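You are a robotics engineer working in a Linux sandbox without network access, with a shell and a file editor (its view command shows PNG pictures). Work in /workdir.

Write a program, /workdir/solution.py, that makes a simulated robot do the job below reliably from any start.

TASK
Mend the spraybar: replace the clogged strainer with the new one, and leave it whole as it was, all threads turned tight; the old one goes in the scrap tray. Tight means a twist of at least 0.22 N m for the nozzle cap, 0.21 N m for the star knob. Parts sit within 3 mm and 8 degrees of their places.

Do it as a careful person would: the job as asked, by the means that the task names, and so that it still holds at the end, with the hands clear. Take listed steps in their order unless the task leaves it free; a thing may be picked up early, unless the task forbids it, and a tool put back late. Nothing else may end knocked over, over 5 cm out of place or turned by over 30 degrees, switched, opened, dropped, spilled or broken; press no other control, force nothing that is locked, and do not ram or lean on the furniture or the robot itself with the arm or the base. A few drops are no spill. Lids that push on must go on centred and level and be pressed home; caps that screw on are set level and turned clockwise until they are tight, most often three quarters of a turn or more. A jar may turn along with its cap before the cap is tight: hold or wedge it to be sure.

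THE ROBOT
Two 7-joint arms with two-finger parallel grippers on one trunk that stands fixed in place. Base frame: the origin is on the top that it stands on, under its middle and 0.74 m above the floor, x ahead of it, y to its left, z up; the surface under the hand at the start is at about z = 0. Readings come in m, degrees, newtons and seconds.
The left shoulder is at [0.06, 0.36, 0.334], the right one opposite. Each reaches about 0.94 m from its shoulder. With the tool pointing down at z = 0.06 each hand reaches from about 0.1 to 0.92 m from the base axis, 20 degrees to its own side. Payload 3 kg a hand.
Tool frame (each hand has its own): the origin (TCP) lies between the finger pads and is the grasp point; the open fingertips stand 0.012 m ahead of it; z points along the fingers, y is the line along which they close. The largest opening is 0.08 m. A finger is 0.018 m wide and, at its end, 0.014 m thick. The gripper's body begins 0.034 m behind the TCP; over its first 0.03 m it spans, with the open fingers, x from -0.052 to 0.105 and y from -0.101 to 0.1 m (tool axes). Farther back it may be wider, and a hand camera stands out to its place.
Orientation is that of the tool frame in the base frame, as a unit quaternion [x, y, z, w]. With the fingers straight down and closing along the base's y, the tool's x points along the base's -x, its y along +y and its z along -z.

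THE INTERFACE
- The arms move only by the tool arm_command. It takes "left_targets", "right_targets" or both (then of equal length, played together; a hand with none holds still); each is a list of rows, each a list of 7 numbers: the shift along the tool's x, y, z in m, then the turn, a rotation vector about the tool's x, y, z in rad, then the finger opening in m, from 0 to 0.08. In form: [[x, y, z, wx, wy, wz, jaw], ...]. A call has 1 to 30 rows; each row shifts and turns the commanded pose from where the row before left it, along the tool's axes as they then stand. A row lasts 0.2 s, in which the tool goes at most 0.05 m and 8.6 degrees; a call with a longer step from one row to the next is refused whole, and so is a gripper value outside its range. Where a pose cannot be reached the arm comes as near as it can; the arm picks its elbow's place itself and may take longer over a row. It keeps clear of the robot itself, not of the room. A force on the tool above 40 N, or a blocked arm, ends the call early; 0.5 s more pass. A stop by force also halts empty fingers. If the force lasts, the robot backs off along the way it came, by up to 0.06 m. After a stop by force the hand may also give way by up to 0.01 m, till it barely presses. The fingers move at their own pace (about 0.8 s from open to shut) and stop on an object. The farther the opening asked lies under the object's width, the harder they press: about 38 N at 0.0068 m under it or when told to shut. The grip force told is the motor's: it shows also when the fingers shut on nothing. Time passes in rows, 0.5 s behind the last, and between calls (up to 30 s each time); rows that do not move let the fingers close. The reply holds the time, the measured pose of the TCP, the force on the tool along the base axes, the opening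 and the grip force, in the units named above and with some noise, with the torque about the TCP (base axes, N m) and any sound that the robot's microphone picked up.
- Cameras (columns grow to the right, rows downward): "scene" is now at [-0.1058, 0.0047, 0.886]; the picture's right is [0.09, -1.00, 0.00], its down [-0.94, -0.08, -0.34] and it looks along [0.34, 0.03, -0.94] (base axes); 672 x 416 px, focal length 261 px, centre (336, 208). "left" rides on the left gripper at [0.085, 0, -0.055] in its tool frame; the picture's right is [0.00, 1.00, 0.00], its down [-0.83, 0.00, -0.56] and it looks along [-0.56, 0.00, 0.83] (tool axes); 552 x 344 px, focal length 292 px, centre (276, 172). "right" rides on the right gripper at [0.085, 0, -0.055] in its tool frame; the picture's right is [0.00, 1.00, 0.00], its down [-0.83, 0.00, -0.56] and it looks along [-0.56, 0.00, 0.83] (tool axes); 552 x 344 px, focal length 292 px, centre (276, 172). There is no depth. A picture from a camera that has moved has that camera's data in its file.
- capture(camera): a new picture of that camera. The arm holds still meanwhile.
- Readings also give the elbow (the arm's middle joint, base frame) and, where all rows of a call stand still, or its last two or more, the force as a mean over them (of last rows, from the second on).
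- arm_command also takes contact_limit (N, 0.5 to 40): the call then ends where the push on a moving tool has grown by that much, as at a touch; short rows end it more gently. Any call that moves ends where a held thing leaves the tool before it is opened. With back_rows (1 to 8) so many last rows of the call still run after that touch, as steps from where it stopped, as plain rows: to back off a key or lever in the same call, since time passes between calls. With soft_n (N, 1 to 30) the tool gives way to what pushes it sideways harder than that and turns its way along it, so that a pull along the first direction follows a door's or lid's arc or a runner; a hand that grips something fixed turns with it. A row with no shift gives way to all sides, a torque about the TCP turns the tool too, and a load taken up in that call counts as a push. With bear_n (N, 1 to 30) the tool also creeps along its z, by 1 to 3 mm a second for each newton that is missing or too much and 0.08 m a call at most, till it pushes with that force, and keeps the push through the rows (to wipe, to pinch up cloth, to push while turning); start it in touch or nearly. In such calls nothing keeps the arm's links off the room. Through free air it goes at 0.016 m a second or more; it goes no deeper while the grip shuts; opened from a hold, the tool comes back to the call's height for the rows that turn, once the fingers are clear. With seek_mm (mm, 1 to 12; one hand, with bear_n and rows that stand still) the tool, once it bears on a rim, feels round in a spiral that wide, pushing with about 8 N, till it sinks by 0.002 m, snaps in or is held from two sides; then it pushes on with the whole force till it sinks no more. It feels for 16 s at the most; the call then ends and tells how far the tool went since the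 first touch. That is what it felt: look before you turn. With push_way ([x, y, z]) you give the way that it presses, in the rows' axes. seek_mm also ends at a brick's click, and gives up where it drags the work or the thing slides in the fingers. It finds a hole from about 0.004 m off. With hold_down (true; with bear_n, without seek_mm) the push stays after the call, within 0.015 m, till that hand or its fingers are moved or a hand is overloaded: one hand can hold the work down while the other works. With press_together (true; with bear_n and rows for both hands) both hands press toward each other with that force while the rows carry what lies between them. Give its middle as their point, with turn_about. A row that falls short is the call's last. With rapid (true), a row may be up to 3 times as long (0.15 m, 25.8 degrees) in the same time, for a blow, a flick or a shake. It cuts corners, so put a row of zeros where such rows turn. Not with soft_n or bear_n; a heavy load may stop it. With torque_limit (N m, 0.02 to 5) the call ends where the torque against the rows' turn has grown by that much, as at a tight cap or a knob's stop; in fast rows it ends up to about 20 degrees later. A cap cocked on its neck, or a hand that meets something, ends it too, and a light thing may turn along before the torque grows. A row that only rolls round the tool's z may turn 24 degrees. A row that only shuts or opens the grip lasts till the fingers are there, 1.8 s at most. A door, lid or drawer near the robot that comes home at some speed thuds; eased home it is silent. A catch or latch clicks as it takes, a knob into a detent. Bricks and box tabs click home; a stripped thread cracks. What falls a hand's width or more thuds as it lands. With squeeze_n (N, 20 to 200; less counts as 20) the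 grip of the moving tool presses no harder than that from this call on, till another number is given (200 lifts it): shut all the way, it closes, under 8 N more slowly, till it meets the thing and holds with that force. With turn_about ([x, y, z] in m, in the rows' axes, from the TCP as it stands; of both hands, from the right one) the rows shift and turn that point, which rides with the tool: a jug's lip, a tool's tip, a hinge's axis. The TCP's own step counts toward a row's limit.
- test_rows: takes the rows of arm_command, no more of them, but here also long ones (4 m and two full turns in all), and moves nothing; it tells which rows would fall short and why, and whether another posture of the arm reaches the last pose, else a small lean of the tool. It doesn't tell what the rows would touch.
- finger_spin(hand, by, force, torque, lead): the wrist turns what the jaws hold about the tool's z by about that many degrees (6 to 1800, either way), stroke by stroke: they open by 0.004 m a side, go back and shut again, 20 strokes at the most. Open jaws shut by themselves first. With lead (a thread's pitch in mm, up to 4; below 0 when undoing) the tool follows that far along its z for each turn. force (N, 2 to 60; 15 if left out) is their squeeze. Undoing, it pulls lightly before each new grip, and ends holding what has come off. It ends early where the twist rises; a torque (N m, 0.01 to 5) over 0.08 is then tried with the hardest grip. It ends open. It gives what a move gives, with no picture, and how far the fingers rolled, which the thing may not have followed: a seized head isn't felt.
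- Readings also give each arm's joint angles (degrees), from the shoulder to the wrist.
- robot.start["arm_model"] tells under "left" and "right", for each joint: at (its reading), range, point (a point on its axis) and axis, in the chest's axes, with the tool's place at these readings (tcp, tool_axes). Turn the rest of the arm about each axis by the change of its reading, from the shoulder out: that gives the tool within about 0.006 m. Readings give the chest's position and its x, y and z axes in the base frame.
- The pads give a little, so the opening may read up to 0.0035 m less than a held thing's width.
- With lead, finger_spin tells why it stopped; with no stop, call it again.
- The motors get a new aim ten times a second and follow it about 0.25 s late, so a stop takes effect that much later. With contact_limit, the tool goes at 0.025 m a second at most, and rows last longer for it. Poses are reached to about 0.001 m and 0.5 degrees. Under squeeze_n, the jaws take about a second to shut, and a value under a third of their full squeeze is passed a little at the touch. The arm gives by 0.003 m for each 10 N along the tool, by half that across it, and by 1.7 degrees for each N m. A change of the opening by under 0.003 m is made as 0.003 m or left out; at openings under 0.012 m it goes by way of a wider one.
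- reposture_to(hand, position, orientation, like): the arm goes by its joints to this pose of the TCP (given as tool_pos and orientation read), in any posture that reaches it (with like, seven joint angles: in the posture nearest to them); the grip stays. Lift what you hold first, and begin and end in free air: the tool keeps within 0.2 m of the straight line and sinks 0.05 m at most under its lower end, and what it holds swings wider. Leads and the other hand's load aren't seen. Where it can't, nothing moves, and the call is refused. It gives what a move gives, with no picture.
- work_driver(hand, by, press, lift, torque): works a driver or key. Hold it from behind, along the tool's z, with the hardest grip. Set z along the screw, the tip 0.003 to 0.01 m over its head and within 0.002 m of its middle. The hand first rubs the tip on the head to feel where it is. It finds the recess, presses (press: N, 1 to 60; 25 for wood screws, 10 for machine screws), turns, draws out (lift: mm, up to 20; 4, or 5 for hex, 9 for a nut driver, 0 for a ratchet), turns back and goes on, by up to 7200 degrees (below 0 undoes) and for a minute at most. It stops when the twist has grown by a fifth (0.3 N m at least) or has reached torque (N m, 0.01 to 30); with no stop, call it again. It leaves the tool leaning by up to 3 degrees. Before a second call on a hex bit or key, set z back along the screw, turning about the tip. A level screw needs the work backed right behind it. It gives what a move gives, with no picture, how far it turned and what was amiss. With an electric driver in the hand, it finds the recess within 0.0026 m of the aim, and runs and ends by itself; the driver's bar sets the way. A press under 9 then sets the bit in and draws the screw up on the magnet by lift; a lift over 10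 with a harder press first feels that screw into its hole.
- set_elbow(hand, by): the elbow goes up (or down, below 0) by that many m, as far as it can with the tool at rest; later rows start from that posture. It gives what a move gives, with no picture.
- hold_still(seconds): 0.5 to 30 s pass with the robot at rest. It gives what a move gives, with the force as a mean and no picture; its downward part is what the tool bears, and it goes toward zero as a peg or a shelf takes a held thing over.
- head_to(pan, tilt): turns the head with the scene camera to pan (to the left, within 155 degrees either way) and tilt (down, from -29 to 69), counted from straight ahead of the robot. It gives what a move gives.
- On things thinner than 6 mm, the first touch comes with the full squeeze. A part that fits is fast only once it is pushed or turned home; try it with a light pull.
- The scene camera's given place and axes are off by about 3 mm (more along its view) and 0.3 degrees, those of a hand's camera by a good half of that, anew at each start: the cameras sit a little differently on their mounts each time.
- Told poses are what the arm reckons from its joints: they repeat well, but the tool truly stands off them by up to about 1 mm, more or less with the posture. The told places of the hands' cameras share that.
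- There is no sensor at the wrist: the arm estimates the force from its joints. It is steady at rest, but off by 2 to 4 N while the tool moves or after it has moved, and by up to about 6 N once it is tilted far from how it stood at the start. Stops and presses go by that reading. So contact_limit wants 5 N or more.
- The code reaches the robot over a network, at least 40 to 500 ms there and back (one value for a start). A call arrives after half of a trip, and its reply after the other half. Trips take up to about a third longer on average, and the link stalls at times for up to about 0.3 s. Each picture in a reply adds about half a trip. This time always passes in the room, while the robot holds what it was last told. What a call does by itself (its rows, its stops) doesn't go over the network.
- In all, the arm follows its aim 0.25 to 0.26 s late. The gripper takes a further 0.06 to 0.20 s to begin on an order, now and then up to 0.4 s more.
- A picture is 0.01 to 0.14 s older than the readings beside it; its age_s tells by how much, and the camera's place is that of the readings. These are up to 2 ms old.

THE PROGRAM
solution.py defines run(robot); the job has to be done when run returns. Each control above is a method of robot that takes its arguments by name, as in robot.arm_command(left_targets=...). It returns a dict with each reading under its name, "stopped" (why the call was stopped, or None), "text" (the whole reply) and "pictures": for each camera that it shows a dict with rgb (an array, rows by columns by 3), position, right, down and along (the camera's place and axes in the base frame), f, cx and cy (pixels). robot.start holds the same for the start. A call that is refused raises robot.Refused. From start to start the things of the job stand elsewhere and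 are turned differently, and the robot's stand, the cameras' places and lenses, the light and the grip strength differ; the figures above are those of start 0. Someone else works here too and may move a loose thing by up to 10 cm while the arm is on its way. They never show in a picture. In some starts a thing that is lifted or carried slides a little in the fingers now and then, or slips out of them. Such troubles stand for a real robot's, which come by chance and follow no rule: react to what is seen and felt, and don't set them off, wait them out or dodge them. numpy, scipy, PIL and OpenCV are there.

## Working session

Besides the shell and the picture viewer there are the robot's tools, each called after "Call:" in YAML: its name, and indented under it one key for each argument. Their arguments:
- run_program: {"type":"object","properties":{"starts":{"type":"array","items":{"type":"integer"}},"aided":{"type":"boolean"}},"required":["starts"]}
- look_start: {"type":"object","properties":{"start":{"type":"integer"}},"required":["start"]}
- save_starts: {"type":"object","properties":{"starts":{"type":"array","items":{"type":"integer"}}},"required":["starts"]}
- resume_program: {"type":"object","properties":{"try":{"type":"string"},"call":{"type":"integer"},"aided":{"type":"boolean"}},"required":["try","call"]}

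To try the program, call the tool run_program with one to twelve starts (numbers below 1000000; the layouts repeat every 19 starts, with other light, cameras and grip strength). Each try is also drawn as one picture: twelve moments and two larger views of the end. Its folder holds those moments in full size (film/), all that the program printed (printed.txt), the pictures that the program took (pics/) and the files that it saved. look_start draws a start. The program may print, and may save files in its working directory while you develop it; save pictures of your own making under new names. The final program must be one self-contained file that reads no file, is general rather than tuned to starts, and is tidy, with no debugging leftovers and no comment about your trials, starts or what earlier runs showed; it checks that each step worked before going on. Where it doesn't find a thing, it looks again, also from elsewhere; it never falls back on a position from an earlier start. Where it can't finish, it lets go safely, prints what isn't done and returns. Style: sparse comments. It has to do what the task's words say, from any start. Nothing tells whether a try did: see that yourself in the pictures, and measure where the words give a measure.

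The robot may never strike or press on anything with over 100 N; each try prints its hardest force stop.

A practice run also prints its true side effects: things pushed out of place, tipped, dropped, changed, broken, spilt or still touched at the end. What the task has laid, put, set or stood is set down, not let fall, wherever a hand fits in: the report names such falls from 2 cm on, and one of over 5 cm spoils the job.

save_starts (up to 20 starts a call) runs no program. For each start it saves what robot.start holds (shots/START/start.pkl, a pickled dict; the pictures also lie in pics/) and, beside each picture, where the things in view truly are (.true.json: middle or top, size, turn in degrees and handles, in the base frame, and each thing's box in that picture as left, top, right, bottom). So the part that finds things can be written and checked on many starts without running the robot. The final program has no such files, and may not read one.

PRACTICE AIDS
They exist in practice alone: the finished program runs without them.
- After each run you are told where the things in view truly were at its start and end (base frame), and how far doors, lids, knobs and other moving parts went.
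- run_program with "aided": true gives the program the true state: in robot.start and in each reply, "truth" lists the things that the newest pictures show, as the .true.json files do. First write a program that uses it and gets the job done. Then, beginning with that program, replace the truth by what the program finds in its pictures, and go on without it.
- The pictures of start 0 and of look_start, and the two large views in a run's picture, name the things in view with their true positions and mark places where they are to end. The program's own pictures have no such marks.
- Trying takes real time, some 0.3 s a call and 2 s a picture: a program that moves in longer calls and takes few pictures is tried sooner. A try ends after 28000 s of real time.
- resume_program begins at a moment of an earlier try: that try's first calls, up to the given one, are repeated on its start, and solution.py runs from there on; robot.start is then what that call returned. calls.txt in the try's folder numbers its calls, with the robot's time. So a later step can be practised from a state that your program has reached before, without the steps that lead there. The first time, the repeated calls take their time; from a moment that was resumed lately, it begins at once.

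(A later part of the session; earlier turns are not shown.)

```bash
cd /workdir; cat runs/022_start7/log.txt | cut -c1-200 | sed -e "s/'hand': //; s/'force': [0-9]*, 'torque': [0-9.]*, //" 
```

```text
[16   27] spot tray True [ 0.258 -0.235  0.   ] 
[16   27] spot block True [0.252 0.391 0.   ] 
[16   27] spot new strainer True [0.335 0.277 0.   ] 
[30   48] calibrated [-0.4  0.2 -1.9] [ 0.2605 -0.0884  0.096 ]
[36   53]    spin {'left', 'by': -1080, 'lead': -1.25} q7 -79 -> 108 z 0.1132 -> 0.1165
[36   53]    ! unscrew strip ['fingers rolled: -910.0']
[37  120]    spin {'left', 'by': -1080, 'lead': -1.25} q7 108 -> 101 z 0.1165 -> 0.1189
[37  120]    ! unscrew strip ['fingers rolled: -710.0']
[38  182]    spin {'left', 'by': -1080, 'lead': -1.25} q7 101 -> 101 z 0.1189 -> 0.1256
[38  182]    ! unscrew strip ['fingers rolled: -720.0', 'stopped: it has come off its thread and is still held']
[39  242] hold right knob l [ 0.26  -0.088  0.126] yaw 31 tilt -0 q [ 52  12  14 139  -6  30 101] op 0.0308 true-belief [0.4 0.2 2.6] tilt 2/0 yaw 89.0/-90 fit [0.1, 1.6, -2.3, 0.95] 
[51  247] hold right knob l [ 0.38  -0.12   0.027] yaw 31 tilt -0 q [ 48  36   7 119 -10  27  94] op 0.0308 true-belief [0.4 0.6 2.2] tilt 2/0 yaw 89.0/-90 fit [0.1, 2.0, -2.7, 0.9] 
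[52  247]    ! move set_down ["stopped in row 7 (left hand): the force on the tool changed by as much as was asked; the commanded pose now lies on the row's line, as far along as th"]
[55  252] spot right knob True [ 0.38 -0.12  0.  ] true-belief [-1.3 -0.   0. ] tilt 0/0 yaw 89.0/-90
[74  286] calibrated [-0.   1.1 -0.1] [0.2606 0.2879 0.096 ]
[80  291]    spin {'right', 'by': -1080, 'lead': -1.25} q7 -81 -> -187 z 0.1122 -> 0.1150
[80  291]    ! unscrew strip ['fingers rolled: -840.0']
[81  358]    spin {'right', 'by': -1080, 'lead': -1.25} q7 -187 -> -196 z 0.1150 -> 0.1170
[81  358]    ! unscrew strip ['fingers rolled: -730.0']
[82  422]    spin {'right', 'by': -1080, 'lead': -1.25} q7 -196 -> -197 z 0.1170 -> 0.1242
[82  422]    ! unscrew strip ['fingers rolled: -720.0', 'stopped: it has come off its thread and is still held']
[83  482] hold left knob r [0.26  0.287 0.124] yaw -64 tilt 0 q [  30   53   53   94  -48   58 -197] op 0.0304 true-belief [ 0.8 -0.2  1.2] tilt 1/0 yaw 42.0/-90 fit [0.6, 0.4, -1.6, 0.31] 
[96  495] hold left knob r [0.16  0.16  0.028] yaw -4 tilt 0 q [ 69  31   8 129 -11  21  91] op 0.0304 true-belief [0.7 0.6 1.7] tilt 1/0 yaw 102.0/-30 fit [0.6, 0.6, -2.1, 0.29] 
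[97  495]    ! move set_down ["stopped in row 7 (right hand): the force on the tool changed by as much as was asked; the commanded pose now lies on the row's line, as far along as t"]
[100  499] spot left knob True [0.16 0.16 0.  ] true-belief [-0.3 -0.5  0. ] tilt 0/0 yaw 102.0/-30
[110  511] hold guard r [0.26  0.1   0.097] yaw 90 tilt 0 q [ 41  19  24 136 -16  28 -12] op 0.0497 true-belief [-0.3  0.4  0.5] tilt 0/0 yaw -90.0/-90 fit [0.6, 0.6, -2.1, 0.29] 
[122  521] hold guard r [ 0.479 -0.3    0.026] yaw 89 tilt 0 q [  6  21   1 149  -3   9 -79] op 0.0497 true-belief [-0.4  0.1  0.1] tilt 0/0 yaw -90.0/-90 fit [0.6, 0.6, -2.1, 0.29] 
[126  526] spot guard True [ 0.479 -0.3    0.   ] true-belief [ 0.6 -0.3  0.5] tilt 0/0 yaw -90.0/-90
[129  533] spot new strainer True [0.333 0.275 0.   ] true-belief [0.4 0.5 0. ] tilt 0/0 yaw -50.0/-180
[140  542]    spin {'right', 'by': -1080, 'lead': -3.0} q7 56 -> -192 z 0.0836 -> 0.0985
[140  542]    ! unscrew strip ['fingers rolled: -1000.0', 'stopped: it has come off its thread and is still held']
[141  607] hold cap r [0.261 0.145 0.098] yaw -65 tilt 0 q [   8   42   60  125  -54   45 -192] op 0.0329 true-belief [ 0.6 -0.3  3. ] tilt 1/0 yaw -170.0/-90 fit [3.3, -2.1, -0.7, 1.11] 
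[153  614] hold cap r [0.361 0.14  0.034] yaw -155 tilt 0 q [  21   44   37  116  -45   35 -117] op 0.0329 true-belief [-0.6 -0.5  3. ] tilt 0/0 yaw 100.0/180 fit [2.1, -0.0, 1.0, 0.49] 
[154  614]    ! move set_down ["stopped in row 7 (right hand): the force on the tool changed by as much as was asked; the commanded pose now lies on the row's line, as far along as t"]
[157  618] spot cap True [0.36  0.139 0.   ] true-belief [-0.   1.3  0.5] tilt 0/0 yaw 100.0/180
[165  632] hold tip r [0.261 0.145 0.1  ] yaw -30 tilt 0 q [ 59  22   9 128  -6  30 103] op 0.0123 true-belief [1.4 0.1 0. ] tilt 0/0 yaw -90.0/-90 fit [2.7, -2.2, 0.2, 0.52] 
[177  637] hold tip r [0.38  0.059 0.034] yaw -30 tilt 0 q [ 47  29   4 130  -6  21  87] op 0.0123 true-belief [0.8 0.4 0.3] tilt 0/0 yaw -90.0/-90 fit [1.2, -0.8, 0.8, 0.38] 
[181  641] spot tip True [0.381 0.06  0.   ] true-belief [-0.7  0.7  0. ] tilt 0/0 yaw -89.0/-90
[191  653] hold clogged strainer r [0.262 0.147 0.09 ] yaw 75 tilt 15 q [ 41  32  28 115 -21  53   8] op 0.0199 true-belief [0.1 0.1 0. ] tilt 0/0 yaw -95.0/-90 fit [2.0, -0.3, -1.8, 0.27] 
[195  659] hold clogged strainer r [ 0.289 -0.213  0.056] yaw 45 tilt 15 q [ 14   3  17 168 -11  24  -3] op 0.0199 true-belief [ 0.8  0.7 -0.2] tilt 1/0 yaw -125.0/-120 fit [16.1, -8.0, -10.1, 1.4] 
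[196  659]    ! move set_down ["stopped in row 7 (right hand): the force on the tool changed by as much as was asked; the commanded pose now lies on the row's line, as far along as t"]
[199  663] spot clogged strainer False
[202  670] spot new strainer True [0.335 0.275 0.   ] true-belief [-1.6  0.   0. ] tilt 0/0 yaw -50.0/-180
[210  678] hold new strainer r [0.336 0.276 0.036] yaw -165 tilt -15 q [  34   64   41   78  -29   61 -118] op 0.0199 true-belief [-1.5 -0.2  0.4] tilt 0/0 yaw -50.0/-180 fit [1.3, -0.6, -3.2, 0.28] 
[214  681] hold new strainer r [0.262 0.145 0.119] yaw 180 tilt -15 q [  13   34   52  123  -19   43 -103] op 0.0199 true-belief [-1.2 -0.1  0.8] tilt 0/0 yaw -65.0/165 fit [1.2, -0.6, -3.0, 0.31] 
[219  684]    ! move seat ["stopped in row 15 (right hand): the force on the tool changed by as much as was asked; the commanded pose now lies on the row's line, as far along as "]
[219  688] seated new strainer foot z 0.0497 F [-0.1  2.4 -0.3]
[222  690] FITTED new strainer true-belief [-2.1 -0.1  0. ] tilt 0/0 yaw -65.0/165
[226  699] spot tip True [0.38 0.06 0.  ] true-belief [-0.5  0.9  0. ] tilt 0/0 yaw -89.0/-90
[234  707] hold tip r [0.38  0.06  0.022] yaw -45 tilt -0 q [ 61  31  -7 129   9  20  91] op 0.0119 true-belief [ 1.  -0.4 -0. ] tilt 0/0 yaw -89.0/-90 fit [0.5, -0.8, 0.8, 0.25] 
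[238  714] hold tip r [0.26  0.146 0.112] yaw 135 tilt 0 q [ 39  23  28 128 -19  33 -53] op 0.0123 true-belief [ 0.1 -0.6  0. ] tilt 0/0 yaw 90.0/90 fit [-0.3, 0.2, -0.3, 0.44] 
[243  719] seated tip foot z 0.0780 F [-1.   1.6  3.7]
[246  722] FITTED tip true-belief [-0.1  0.9  0. ] tilt 0/0 yaw 91.0/90
[249  726] spot cap True [0.36  0.139 0.   ] true-belief [-0.3  0.8  0.5] tilt 0/0 yaw 100.0/180
[257  734] hold cap r [0.361 0.139 0.023] yaw -165 tilt -0 q [  28   42   29  116  -37   32 -112] op 0.0333 true-belief [-0.1 -0.9 -0.5] tilt 0/0 yaw 100.0/180 fit [2.2, -3.0, 5.9, 0.6] 
[261  737] hold cap r [0.262 0.146 0.132] yaw -180 tilt -0 q [ 27  23  40 128 -24  37 -96] op 0.0333 true-belief [ 0.5 -0.3 -0.1] tilt 0/0 yaw 86.0/165 fit [12.8, -5.4, -4.0, 1.44] 
[266  740]    ! move seat ["stopped in row 17 (right hand): the force on the tool changed by as much as was asked; the commanded pose now lies on the row's line, as far along as "]
[266  744] seated cap foot z 0.0683 F [ 0.7  2.6 -0.5]
[267  744]    spin {'right', 'by': 1080, 'lead': 3.0} q7 -92 -> -24 z 0.0911 -> 0.0831
[267  744]    ! tighten fit ['fingers rolled: 971.0', 'stopped: the twist at the wrist rose to the torque asked for']
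[269  820] FITTED cap true-belief [-1.1 -0.1 -0.5] tilt 0/0 yaw -96.0/165
[272  827] spot guard True [ 0.479 -0.3    0.   ] true-belief [ 0.6 -0.3  0.5] tilt 0/0 yaw -90.0/-90
[280  836] hold guard r [ 0.478 -0.3    0.014] yaw 90 tilt -0 q [  0  24   5 148 -14   8 -71] op 0.0497 true-belief [ 0.3 -0.5 -0.5] tilt 0/0 yaw -90.0/-90 fit [12.8, -5.4, -4.0, 1.44] 
[284  844] hold guard r [0.26  0.1   0.127] yaw 90 tilt -0 q [ 20  18  44 137 -23  32  -8] op 0.0497 true-belief [-0.1  0.2 -0.3] tilt 0/0 yaw -90.0/-90 fit [12.8, -5.4, -4.0, 1.44] 
[289  851] seated guard foot z 0.0824 F [-0.3  0.1  2.6]
[292  853] FITTED guard true-belief [-0.6  0.3 -0.5] tilt 0/0 yaw -90.0/-90
[295  858] spot left knob True [0.161 0.16  0.   ] true-belief [-0.7 -0.4  0. ] tilt 0/0 yaw 102.0/-30
[303  865] hold left knob r [0.161 0.16  0.015] yaw 0 tilt 0 q [ 59  34  17 128 -26  22  97] op 0.0308 true-belief [0.7 0.1 0. ] tilt 0/0 yaw 102.0/-30 fit [0.4, -0.6, -1.4, 0.5] 
[307  869] hold left knob r [0.261 0.288 0.128] yaw 15 tilt 0 q [ 51  40  26  96 -21  49  70] op 0.0308 true-belief [0.5 0.6 0.2] tilt 0/0 yaw 117.0/-15 fit [0.6, -1.0, -1.2, 0.36] 
[312  872]    ! move seat ["stopped in row 5 (right hand): the force on the tool changed by as much as was asked; the commanded pose now lies on the row's line, as far along as t"]
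[312  874] seated left knob foot z 0.1030 F [ 0.9  2.2 -2.6]
[313  874]    spin {'right', 'by': 1080, 'lead': 1.25} q7 70 -> 110 z 0.1183 -> 0.1156
[313  874]    ! tighten fit ['fingers rolled: 950.0']
[314  937]    spin {'right', 'by': 1080, 'lead': 1.25} q7 110 -> 110 z 0.1156 -> 0.1119
[314  937]    ! tighten fit ['fingers rolled: 900.0']
[315 1002]    spin {'right', 'by': 1080, 'lead': 1.25} q7 110 -> 23 z 0.1119 -> 0.1103
[315 1002]    ! tighten fit ['fingers rolled: 312.0', 'stopped: the twist at the wrist rose to the torque asked for']
[317 1040] FITTED left knob true-belief [-0.6  0.1 -0. ] tilt 0/0 yaw 106.0/-15
[325 1060] spot right knob True [ 0.379 -0.12   0.   ] true-belief [-0.3 -0.3  0. ] tilt 0/0 yaw 89.0/-90
[333 1068] hold right knob l [ 0.379 -0.119  0.016] yaw 135 tilt -0 q [  44   37   12  119  -16   25 -158] op 0.0304 true-belief [0.  0.7 0. ] tilt 0/0 yaw 89.0/-90 fit [0.5, -0.3, -1.4, 0.34] 
[337 1072] hold right knob l [ 0.26  -0.089  0.129] yaw 180 tilt -1 q [  53   11   12  139   -4   30 -112] op 0.0304 true-belief [-0.1  0.1  0.1] tilt 1/0 yaw 134.0/-45 fit [1.2, -0.4, -0.7, 0.12] 
[342 1075]    ! move seat ["stopped in row 5 (left hand): the force on the tool changed by as much as was asked; the commanded pose now lies on the row's line, as far along as th"]
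[342 1077] seated right knob foot z 0.1034 F [-1.4 -1.4  1.8]
[343 1077]    spin {'left', 'by': 1080, 'lead': 1.25} q7 -111 -> -201 z 0.1195 -> 0.1156
[343 1077]    ! tighten fit ['fingers rolled: 1020.0']
[344 1143]    spin {'left', 'by': 1080, 'lead': 1.25} q7 -201 -> -190 z 0.1156 -> 0.1129
[344 1143]    ! tighten fit ['fingers rolled: 890.0']
[345 1208]    spin {'left', 'by': 1080, 'lead': 1.25} q7 -190 -> -54 z 0.1129 -> 0.1116
[345 1208]    ! tighten fit ['fingers rolled: 260.0', 'stopped: the twist at the wrist rose to the torque asked for']
[347 1245] FITTED right knob true-belief [-0.5  0.4  0. ] tilt 0/0 yaw 116.0/-45
[350 1250] cpu 18 s
```

```bash
cd /workdir && for s in 4 0 18; do echo == $s; grep -v -e spin -e unscrew runs/022_start$s/log.txt | cut -c1-190 | tail -n 22; done
```

```text
== 4
[156  630] hold cap r [0.46  0.16  0.034] yaw 26 tilt 0 q [ 45  44   8 100 -10  37  33] op 0.0329 true-belief [0.6 1.3 0.9] tilt 0/0 yaw -80.0/0 fit [2.2, -2.7, 1.4, 0.19] 
[160  635] spot cap True [0.46  0.161 0.   ] true-belief [-1.2  0.   0.5] tilt 0/0 yaw -80.0/-0
[170  646] hold tip r [0.311 0.145 0.099] yaw 15 tilt 0 q [ 53  24  10 124  -7  32  53] op 0.0123 true-belief [0.7 1.  0. ] tilt 0/0 yaw -89.0/-90 fit [10.8, -10.5, -1.6, 1.79] 
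[182  653] hold tip r [0.119 0.16  0.035] yaw 105 tilt 0 q [ 55  32  25 129 -30  25   0] op 0.0123 true-belief [-0.5  1.   0.2] tilt 0/0 yaw 1.0/-0 fit [0.9, -1.7, 0.2, 0.65] 
[186  658] spot tip True [0.118 0.16  0.   ] true-belief [-0.5  0.   0. ] tilt 0/0 yaw 0.0/-0
[196  671] hold clogged strainer r [0.312 0.146 0.089] yaw 60 tilt 8 q [ 44  30  20 117 -13  44  12] op 0.0196 true-belief [0.3 0.9 0. ] tilt 0/0 yaw -89.0/-90 fit [3.0, -1.7, -3.2, 0.32] 
[200  677] hold clogged strainer r [ 0.339 -0.238  0.057] yaw 30 tilt 8 q [ 17   5   6 167  -5  17  -2] op 0.0196 true-belief [-0.5 -0.1  0.4] tilt 0/0 yaw -119.0/-120 fit [18.4, -9.5, -16.8
[204  682] spot clogged strainer False
[207  688] spot new strainer True [0.21  0.077 0.   ] true-belief [-0.1  0.7  0. ] tilt 0/0 yaw 91.0/-180
[215  696] hold new strainer r [0.21  0.077 0.038] yaw 15 tilt 0 q [ 50  24  17 142 -24  16  73] op 0.0201 true-belief [-0.   1.1  0. ] tilt 0/0 yaw 91.0/-180 fit [3.6, -3.2, -1.2, 0.23] 
[219  700] hold new strainer r [0.311 0.144 0.12 ] yaw -0 tilt 0 q [ 44  22  19 125 -12  34  72] op 0.0201 true-belief [ 0.   0.4 -0.5] tilt 1/1 yaw 76.0/165 fit [2.8, -2.4, -1.7, 0.2] 
[224  708] seated new strainer foot z 0.0487 F [-1.2 -2.9  3.9]
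[227  710] FITTED new strainer true-belief [-1.   0.2  0. ] tilt 0/0 yaw 76.0/165
[230  715] spot tip True [0.119 0.16  0.   ] true-belief [-0.7 -0.1  0. ] tilt 0/0 yaw 0.0/-0
[238  724] hold tip r [0.119 0.16  0.021] yaw 90 tilt -0 q [ 51  36  28 128 -40  25  22] op 0.0122 true-belief [0.1 1.  0. ] tilt 1/0 yaw 0.0/-0 fit [1.6, -1.7, 0.7, 0.68] 
[241  725]    ! go go_best ['stopped in row 13 (right hand): the held thing left the tool; the commanded pose is now the measured one']
[241  728] PRINT the tip slipped out
[245  732] spot tip True [0.229 0.205 0.012] true-belief [-1.4  0.2  0.1] tilt 106/105 yaw 174.0/-50
[245  732] spot tray False
[245  732] spot block True [0.303 0.391 0.   ] true-belief [-3.1 -1.3  0. ] tilt 0/0 yaw -90.0/-179
[245  732] PRINT Not done: no hand fits at the tip
[245  732] cpu 12 s
== 0
[16   28] spot block True [0.199 0.29  0.   ] 
[16   28] spot new strainer True [0.202 0.361 0.   ] 
[31   54] calibrated [ 0.5  1.2 -1.3] [ 0.2103 -0.1873  0.096 ]
[39  244] hold right knob l [ 0.211 -0.187  0.124] yaw 51 tilt 0 q [ 89  22 -14 124   9  35 119] op 0.0310 true-belief [0.2 0.7 1.4] tilt 1/0 yaw -11.0/-90 fit [-1.2, 0.9, -1.2, 1.04] 
[46  245]    ? test (row 8: the arm would meet the robot's body; short by 0.019 m and 3.0 degrees; another posture of the arm reac
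[47  245]    ? test (row 8: the arm would meet the robot's body; short by 0.019 m and 3.0 degrees; another posture of the arm reac
[48  245]    ? test (row 12: the arm would meet the robot's body; short by 0.006 m and 0.0 degrees; another posture of the arm rea
[54  251] hold right knob l [ 0.34  -0.241  0.027] yaw 21 tilt 0 q [72 46 -8 99 10 36 80] op 0.0310 true-belief [-0.4  0.8  1.1] tilt 1/0 yaw -41.0/-120 fit [-3.3, 2.4, -1.9, 1.75] 
[55  251]    ! move set_down ["stopped in row 7 (left hand): the force on the tool changed by as much as was asked; the commanded pose now lies on the row's line, as far along as th"]
[58  256] spot right knob True [ 0.34 -0.24  0.  ] true-belief [-1.  -0.4  0. ] tilt 0/0 yaw -41.0/-120
[77  292] calibrated [ 0.3 -0.4 -0.4] [0.2094 0.1883 0.096 ]
[86  472] hold left knob r [0.211 0.188 0.126] yaw -53 tilt 0 q [  13   44   64  120  -54   51 -198] op 0.0302 true-belief [0.1 0.6 3.2] tilt 0/0 yaw -68.0/-90 fit [1.5, 1.5, -0.8, 0.56] 
[99  488] hold left knob r [0.319 0.3   0.027] yaw -23 tilt 0 q [67 52  2 85 -2 42 93] op 0.0302 true-belief [-0.  -0.5  3.1] tilt 0/0 yaw -38.0/-60 fit [1.9, 1.2, -1.5, 0.58] 
[100  488]    ! move set_down ["stopped in row 7 (right hand): the force on the tool changed by as much as was asked; the commanded pose now lies on the row's line, as far along as t"]
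[103  492] spot left knob True [0.32  0.301 0.   ] true-belief [ 0.3 -0.2  0. ] tilt 0/0 yaw -38.0/-60
[113  505] hold guard r [0.21  0.001 0.097] yaw 90 tilt 0 q [ 44   5  22 158  -6  18 -18] op 0.0497 true-belief [0.5 0.2 0.5] tilt 0/0 yaw -90.0/-90 fit [1.9, 1.2, -1.5, 0.58] 
[126  519] hold guard r [ 0.399 -0.54   0.028] yaw 90 tilt 0 q [  -5   20  -14  154   37    8 -145] op 0.0497 true-belief [0.3 0.2 0.5] tilt 0/0 yaw -90.0/-90 fit [1.9, 1.2, -1.5, 0.58] 
[130  523] spot guard True [ 0.398 -0.54   0.   ] true-belief [0.6 0.4 0.5] tilt 0/0 yaw -90.0/-90
[133  532] spot new strainer False
[145  606] hold cap r [0.21  0.045 0.096] yaw -55 tilt -0 q [  -3   26   65  146  -50   32 -200] op 0.0331 true-belief [-0.2 -0.   0.7] tilt 0/0 yaw 110.0/-90 fit [1.9, -1.6, 0.5, 0.5] 
[146  608] PRINT Not done: no room for the cap
[146  608] cpu 20 s
== 18
[229  824] seated new strainer foot z 0.0532 F [2.9 1.1 2.4]
[232  826] FITTED new strainer true-belief [0.3 0.6 0. ] tilt 0/0 yaw 52.0/105
[240  843] spot tip True [ 0.14  -0.001  0.   ] true-belief [ 0.1 -0.   0. ] tilt 0/0 yaw 178.0/-180
[248  850] hold tip r [ 0.14  -0.001  0.021] yaw 150 tilt 0 q [ 69  19   4 158 -21   4 -56] op 0.0119 true-belief [ 0.1 -0.1  0. ] tilt 0/0 yaw 178.0/-180 fit [0.6, -0.9, -0.1, 0.3] 
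[252  855] hold tip r [0.26  0.244 0.111] yaw -120 tilt 0 q [  45   36   28  107  -24   43 -152] op 0.0119 true-belief [ 0.6 -0.2 -0.6] tilt 0/0 yaw -92.0/-90 fit [11.3, -12.4, -0.8, 1.05] 
[257  860] seated tip foot z 0.0778 F [-0.2 -1.   3.1]
[260  862] FITTED tip true-belief [0.3 0.6 0. ] tilt 0/0 yaw -91.0/-90
[264  871] spot cap True [0.161 0.079 0.   ] true-belief [-0.4  0.6  0.5] tilt 0/0 yaw -131.0/-30
[272  879] hold cap r [0.161 0.08  0.023] yaw -15 tilt 0 q [ 84  24  -5 144  11  12  84] op 0.0333 true-belief [ 1.5  0.2 -0.5] tilt 0/0 yaw -131.0/-30 fit [2.8, -3.6, 0.7, 0.37] 
[276  883] hold cap r [0.258 0.246 0.132] yaw 1 tilt 0 q [ 79  30  -8 108   6  42  67] op 0.0333 true-belief [1.6 0.4 0. ] tilt 0/0 yaw -116.0/-15 fit [11.0, -5.4, -7.1, 1.15] 
[281  886]    ! move seat ["stopped in row 17 (right hand): the force on the tool changed by as much as was asked; the commanded pose now lies on the row's line, as far along as "]
[281  890] seated cap foot z 0.0704 F [0.5 2.7 0.3]
[282  890]    ! tighten fit ['fingers rolled: 950.0']
[283  955]    ! tighten fit ['fingers rolled: 253.0', 'stopped: the twist at the wrist rose to the torque asked for']
[285 1010] FITTED cap true-belief [ 0.3  0.6 -0.5] tilt 0/0 yaw 18.0/-15
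[289 1018] spot guard True [ 0.481 -0.199  0.   ] true-belief [0.7 1.1 0.5] tilt 0/0 yaw -89.0/-89
[297 1027] hold guard r [ 0.482 -0.199  0.014] yaw 90 tilt 0 q [  4  27  12 142 -26  13 -50] op 0.0496 true-belief [-1.1 -0.3 -0.5] tilt 0/0 yaw -89.0/-89 fit [11.0, -5.4, -7.1, 1.15] 
[302 1036] hold guard r [0.262 0.201 0.125] yaw 90 tilt 1 q [ 34  32  38 116 -28  43  -1] op 0.0493 true-belief [-1.2 -0.4  7.1] tilt 0/0 yaw -90.0/-90 fit [11.0, -5.4, -7.1, 1.15] 
[307 1040]    ! move seat ["stopped in row 12 (right hand): the force on the tool changed by as much as was asked; the commanded pose now lies on the row's line, as far along as "]
[308 1043]    ! seat outer ['the right tool went since the first touch: [-0.0015, 0.0003, -0.0012]']
[308 1060] PRINT Not done: the guard does not go in
[308 1060] cpu 18 s
```

```bash
cd /workdir && ls -la dev runs | head -80 && cat dev/build.sh && wc -l dev/*.py && cat dev/kin.py dev/view.py
```

```text
dev:
total 228
drwxr-xr-x 2 agent agent  4096 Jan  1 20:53 .
drwxr-xr-x 7 agent agent  4096 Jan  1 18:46 ..
-rw-r--r-- 1 agent agent  5666 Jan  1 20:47 arm.py
-rw-r--r-- 1 agent agent  3393 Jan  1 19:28 base.py
-rw-r--r-- 1 agent agent   225 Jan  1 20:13 build.sh
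-rw-r--r-- 1 agent agent  1970 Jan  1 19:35 dbg.py
-rw-r--r-- 1 agent agent  4316 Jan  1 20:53 fake.py
-rw-r--r-- 1 agent agent  8195 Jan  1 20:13 find.py
-rw-r--r-- 1 agent agent 26498 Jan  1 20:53 job.py
-rw-r--r-- 1 agent agent 25368 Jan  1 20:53 job_old.py
-rw-r--r-- 1 agent agent  4196 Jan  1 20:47 kin.py
-rw-r--r-- 1 agent agent   609 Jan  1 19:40 layouts.py
-rw-r--r-- 1 agent agent 59484 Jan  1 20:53 lib.py
-rw-r--r-- 1 agent agent   113 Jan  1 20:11 lib.sh
-rw-r--r-- 1 agent agent  4221 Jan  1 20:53 log.py
-rw-r--r-- 1 agent agent   542 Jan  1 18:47 mont.py
-rw-r--r-- 1 agent agent  1007 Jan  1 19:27 ortho.py
-rw-r--r-- 1 agent agent   995 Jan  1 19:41 ov.py
-rw-r--r-- 1 agent agent  4186 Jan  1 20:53 parts.py
-rw-r--r-- 1 agent agent  7673 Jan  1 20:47 room.py
-rw-r--r-- 1 agent agent   997 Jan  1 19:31 t_kin.py
-rw-r--r-- 1 agent agent  3070 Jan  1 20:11 view.py
-rw-r--r-- 1 agent agent  1173 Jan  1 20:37 why.py

runs:
total 128
drwxr-xr-x 32 agent agent 4096 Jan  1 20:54 .
drwxr-xr-x  7 agent agent 4096 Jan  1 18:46 ..
drwxr-xr-x  3 agent agent 4096 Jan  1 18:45 002_start1
drwxr-xr-x  4 agent agent 4096 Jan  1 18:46 003_start4
drwxr-xr-x  4 agent agent 4096 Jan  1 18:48 004_start4
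drwxr-xr-x  4 agent agent 4096 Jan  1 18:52 005_start4
drwxr-xr-x  4 agent agent 4096 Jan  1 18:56 006_start4
drwxr-xr-x  4 agent agent 4096 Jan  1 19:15 007_start4
drwxr-xr-x  4 agent agent 4096 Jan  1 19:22 008_start4
drwxr-xr-x  4 agent agent 4096 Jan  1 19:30 009_start4
drwxr-xr-x  4 agent agent 4096 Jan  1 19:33 010_start0
drwxr-xr-x  4 agent agent 4096 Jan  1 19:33 010_start18
drwxr-xr-x  4 agent agent 4096 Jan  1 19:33 010_start5
drwxr-xr-x  4 agent agent 4096 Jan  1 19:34 011_start0
drwxr-xr-x  4 agent agent 4096 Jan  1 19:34 011_start2
drwxr-xr-x  4 agent agent 4096 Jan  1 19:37 012_start0
drwxr-xr-x  4 agent agent 4096 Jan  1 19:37 012_start10
drwxr-xr-x  4 agent agent 4096 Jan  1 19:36 012_start11
drwxr-xr-x  4 agent agent 4096 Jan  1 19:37 012_start2
drwxr-xr-x  4 agent agent 4096 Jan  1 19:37 012_start3
drwxr-xr-x  4 agent agent 4096 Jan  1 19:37 012_start9
drwxr-xr-x  4 agent agent 4096 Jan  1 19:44 013_start4
drwxr-xr-x  4 agent agent 4096 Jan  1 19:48 014_start4
drwxr-xr-x  4 agent agent 4096 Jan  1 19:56 015_start4
drwxr-xr-x  4 agent agent 4096 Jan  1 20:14 016_start4
drwxr-xr-x  4 agent agent 4096 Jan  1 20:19 017_start4
drwxr-xr-x  4 agent agent 4096 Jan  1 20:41 019_start4
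drwxr-xr-x  4 agent agent 4096 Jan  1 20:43 020_start13
drwxr-xr-x  4 agent agent 4096 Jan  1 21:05 022_start0
drwxr-xr-x  4 agent agent 4096 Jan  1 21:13 022_start18
drwxr-xr-x  4 agent agent 4096 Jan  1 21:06 022_start4
drwxr-xr-x  4 agent agent 4096 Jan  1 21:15 022_start7
cd /workdir/dev && cat kin.py view.py arm.py parts.py find.py room.py job.py > lib.py && cp lib.py ../solution.py
[ "$1" = final ] || cat log.py >> ../solution.py
python -m pyflakes lib.py 2>/dev/null; python -c "import lib"
   122 dev/arm.py
    57 dev/base.py
    41 dev/dbg.py
    74 dev/fake.py
   169 dev/find.py
   544 dev/job.py
   532 dev/job_old.py
   111 dev/kin.py
    12 dev/layouts.py
  1245 dev/lib.py
    60 dev/log.py
    11 dev/mont.py
    17 dev/ortho.py
    16 dev/ov.py
    93 dev/parts.py
   136 dev/room.py
    19 dev/t_kin.py
    70 dev/view.py
    19 dev/why.py
  3348 total
from dataclasses import dataclass, replace
from itertools import combinations, islice, permutations
from typing import NamedTuple

import cv2
import numpy as np
from scipy.ndimage import map_coordinates, maximum_filter1d
from scipy.optimize import least_squares
from scipy.spatial.transform import Rotation

UP = np.array([0.0, 0.0, 1.0])


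def unit(v):
    return np.asarray(v, float) / np.linalg.norm(v)


def turn(vector):
    return Rotation.from_rotvec(vector).as_matrix()


def turn_of(matrix):
    return Rotation.from_matrix(matrix).as_rotvec()


def about_z(degrees):
    return turn(np.multiply.outer(np.radians(degrees), UP))


def about_y(degrees):
    return turn(np.multiply.outer(np.radians(degrees), [0.0, 1.0, 0.0]))


def heading(vector):
    return np.degrees(np.arctan2(vector[1], vector[0]))


def apart(a, b):
    """The level distance between points."""
    return np.linalg.norm((np.asarray(a) - b)[..., :2], axis=-1)


def facing(yaw, tilt=0.0):
    """Tool axes: fingers down, the camera looking toward yaw; tilt > 0 swings the camera up."""
    return about_z(yaw) @ np.diag([-1.0, 1.0, -1.0]) @ about_y(tilt)


def wrap(degrees):
    return (degrees + 180.0) % 360.0 - 180.0


class Chain:
    """Forward and inverse kinematics of one arm, for many poses at once; angles in degrees."""

    def __init__(self, start, name):
        model = start['arm_model'][name]
        chest, axes = np.array(start['chest position']), np.array(start['chest axes'])
        self.side = 1 if name == 'left' else -1
        self.at = np.array(model['at'])
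        self.low, self.high = np.array(model['range']).T
        self.points = chest + np.array(model['point']) @ axes
        self.axes = np.array([unit(a) for a in np.array(model['axis']) @ axes])
        self.tcp = chest + np.array(model['tcp']) @ axes
        self.tool = Rotation.from_matrix((np.array(model['tool_axes']) @ axes).T).as_matrix()
        self.shoulder = self.points[0]

    def forward(self, q):
        q = np.radians(np.atleast_2d(q) - self.at)
        R, t = np.tile(np.eye(3), (len(q), 1, 1)), np.zeros((len(q), 3))
        points, axes = [], []
        for k in range(7):
            points.append(t + R @ self.points[k])
            axes.append(R @ self.axes[k])
            R = R @ turn(q[:, k:k + 1] * self.axes[k])
            t = points[-1] - R @ self.points[k]
        return t + R @ self.tcp, R @ self.tool, np.stack(points, 1), np.stack(axes, 1)

    def bearing(self, p):
        d = np.atleast_2d(p) - self.shoulder
        return np.degrees(np.arctan2(d[:, 1], d[:, 0]))

    def seed(self, p, R):
        """The plain elbow-up posture nearest to each pose."""
        bearing = self.bearing(p)
        yaw = np.degrees(np.arctan2(-R[:, 0, 1], R[:, 1, 1]))
        middle = (self.low[6] + self.high[6]) / 2
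        q = np.tile([0.0, 20.0, 0.0, 120.0, 0.0, 40.0, 0.0], (len(bearing), 1))
        q[:, 0] = -self.side * bearing
        q[:, 6] = middle + wrap(self.side * (yaw - bearing) - middle)
        return q

    def inverse(self, p, R, q=None, margin=5.0):
        """Joint angles for each pose, and whether they reach it."""
        p, R = np.atleast_2d(p), np.reshape(R, (-1, 3, 3))
        q = self.seed(p, R) if q is None else np.array(np.broadcast_to(q, (len(p), 7)), float)
        low, high = self.low + margin, self.high - margin
        low[2], high[2] = -50.0, 50.0
        weight = np.ones((len(p), 7))
        for _ in range(40):
            at, axes_now, points, axes = self.forward(q)
            miss = np.hstack([p - at, 0.3 * turn_of(R @ axes_now.transpose(0, 2, 1))])
            good = np.linalg.norm(miss, axis=1) < 5e-4
            if good.all():
                break
            J = np.concatenate([np.cross(axes, at[:, None] - points), 0.3 * axes], 2) * weight[..., None]
            gain = np.linalg.solve(J.transpose(0, 2, 1) @ J + 2e-4 * np.eye(6), miss[..., None])
            step = np.degrees((J @ gain)[..., 0]) * weight
            q += step / np.maximum(1.0, np.abs(step).max(1, keepdims=True) / 15.0)
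            weight = np.where((q < low) | (q > high), 0.2, np.minimum(1.0, weight * 1.3))
            q = np.clip(q, low, high)
        return q, good


# Hue range in degrees and least saturation, after balancing on the grey bench.
COLOURS = {
    'red': (-14, 9, 0.40),
    'orange': (9, 27, 0.62),
    'wood': (14, 33, 0.24),
    'brown': (5, 33, 0.16),
    'gold': (33, 66, 0.27),
    'blue': (200, 238, 0.33),
}


class View:
    """One picture with its camera; `mount` corrects the camera's told place and turn."""

    def __init__(self, picture, gain=None, mount=np.zeros(6)):
        rgb = np.asarray(picture['rgb'], np.float32)
        self.gain = self.balance(rgb) if gain is None else gain
        self.rgb = cv2.GaussianBlur(rgb, (0, 0), 0.7) * np.float32(self.gain / 255)
        self.hue, _, self.value = cv2.split(cv2.cvtColor(self.rgb, cv2.COLOR_RGB2HSV))
        self.white = self.rgb.min(2)
        self.saturation = (self.value - self.white) / (self.value + 0.03)
        self.f = picture['f']
        self.centre = np.array([picture['cx'], picture['cy']]) - 0.5
        self.told_at = np.array(picture['position'], float)
        self.told_axes = Rotation.from_matrix(
            np.array([picture['right'], picture['down'], picture['along']]).T).as_matrix()
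        self.remount(mount)

    @staticmethod
    def balance(rgb):
        pixels = rgb[::3, ::3].reshape(-1, 3) + 1.0
        pixels = pixels[(pixels.min(1) > 30) & (pixels.max(1) < 235)]
        ratios = np.log(pixels / pixels[:, 1:2])
        grey = np.median(ratios, 0)
        for _ in range(3):
            grey = np.median(ratios[np.abs(ratios - grey).max(1) < 0.08], 0)
        return np.exp(-grey)

    def remount(self, mount):
        self.at = self.told_at + self.told_axes @ mount[:3]
        self.axes = self.told_axes @ turn(mount[3:])

    def project(self, points):
        seen = (np.asarray(points) - self.at) @ self.axes
        return self.centre + self.f * seen[..., :2] / np.maximum(seen[..., 2:], 1e-3)

    def on_level(self, pixels, z):
        flat = (np.asarray(pixels, float) - self.centre) / self.f
        rays = np.concatenate([flat, np.ones_like(flat[..., :1])], -1) @ self.axes.T
        return self.at + rays * (z - self.at[2]) / np.minimum(rays[..., 2:], -1e-3)

    def inside(self, pixels, border=2):
        return ((pixels >= border) & (pixels <= np.array(self.hue.shape[::-1]) - 1 - border)).all(-1)

    def lookup(self, image, pixels):
        return map_coordinates(image, [pixels[..., 1], pixels[..., 0]], order=1, mode='nearest')

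    def mask(self, colour):
        low, high, least = COLOURS[colour]
        mask = ((self.hue - low) % 360 < high - low) & (self.saturation > least)
        chroma = (self.value - self.white) * mask
        return mask & (chroma > 0.42 * cv2.dilate(chroma, np.ones((5, 5), np.uint8)))

    def blobs(self, mask, least=12):
        """Outlines of the mask's patches, as pixels."""
        closed = cv2.morphologyEx(mask.astype(np.uint8), cv2.MORPH_CLOSE, np.ones((3, 3), np.uint8))
        outlines = cv2.findContours(closed, cv2.RETR_EXTERNAL, cv2.CHAIN_APPROX_NONE)[0]
        return [o[:, 0].astype(float) for o in outlines if cv2.contourArea(o) >= least]
```

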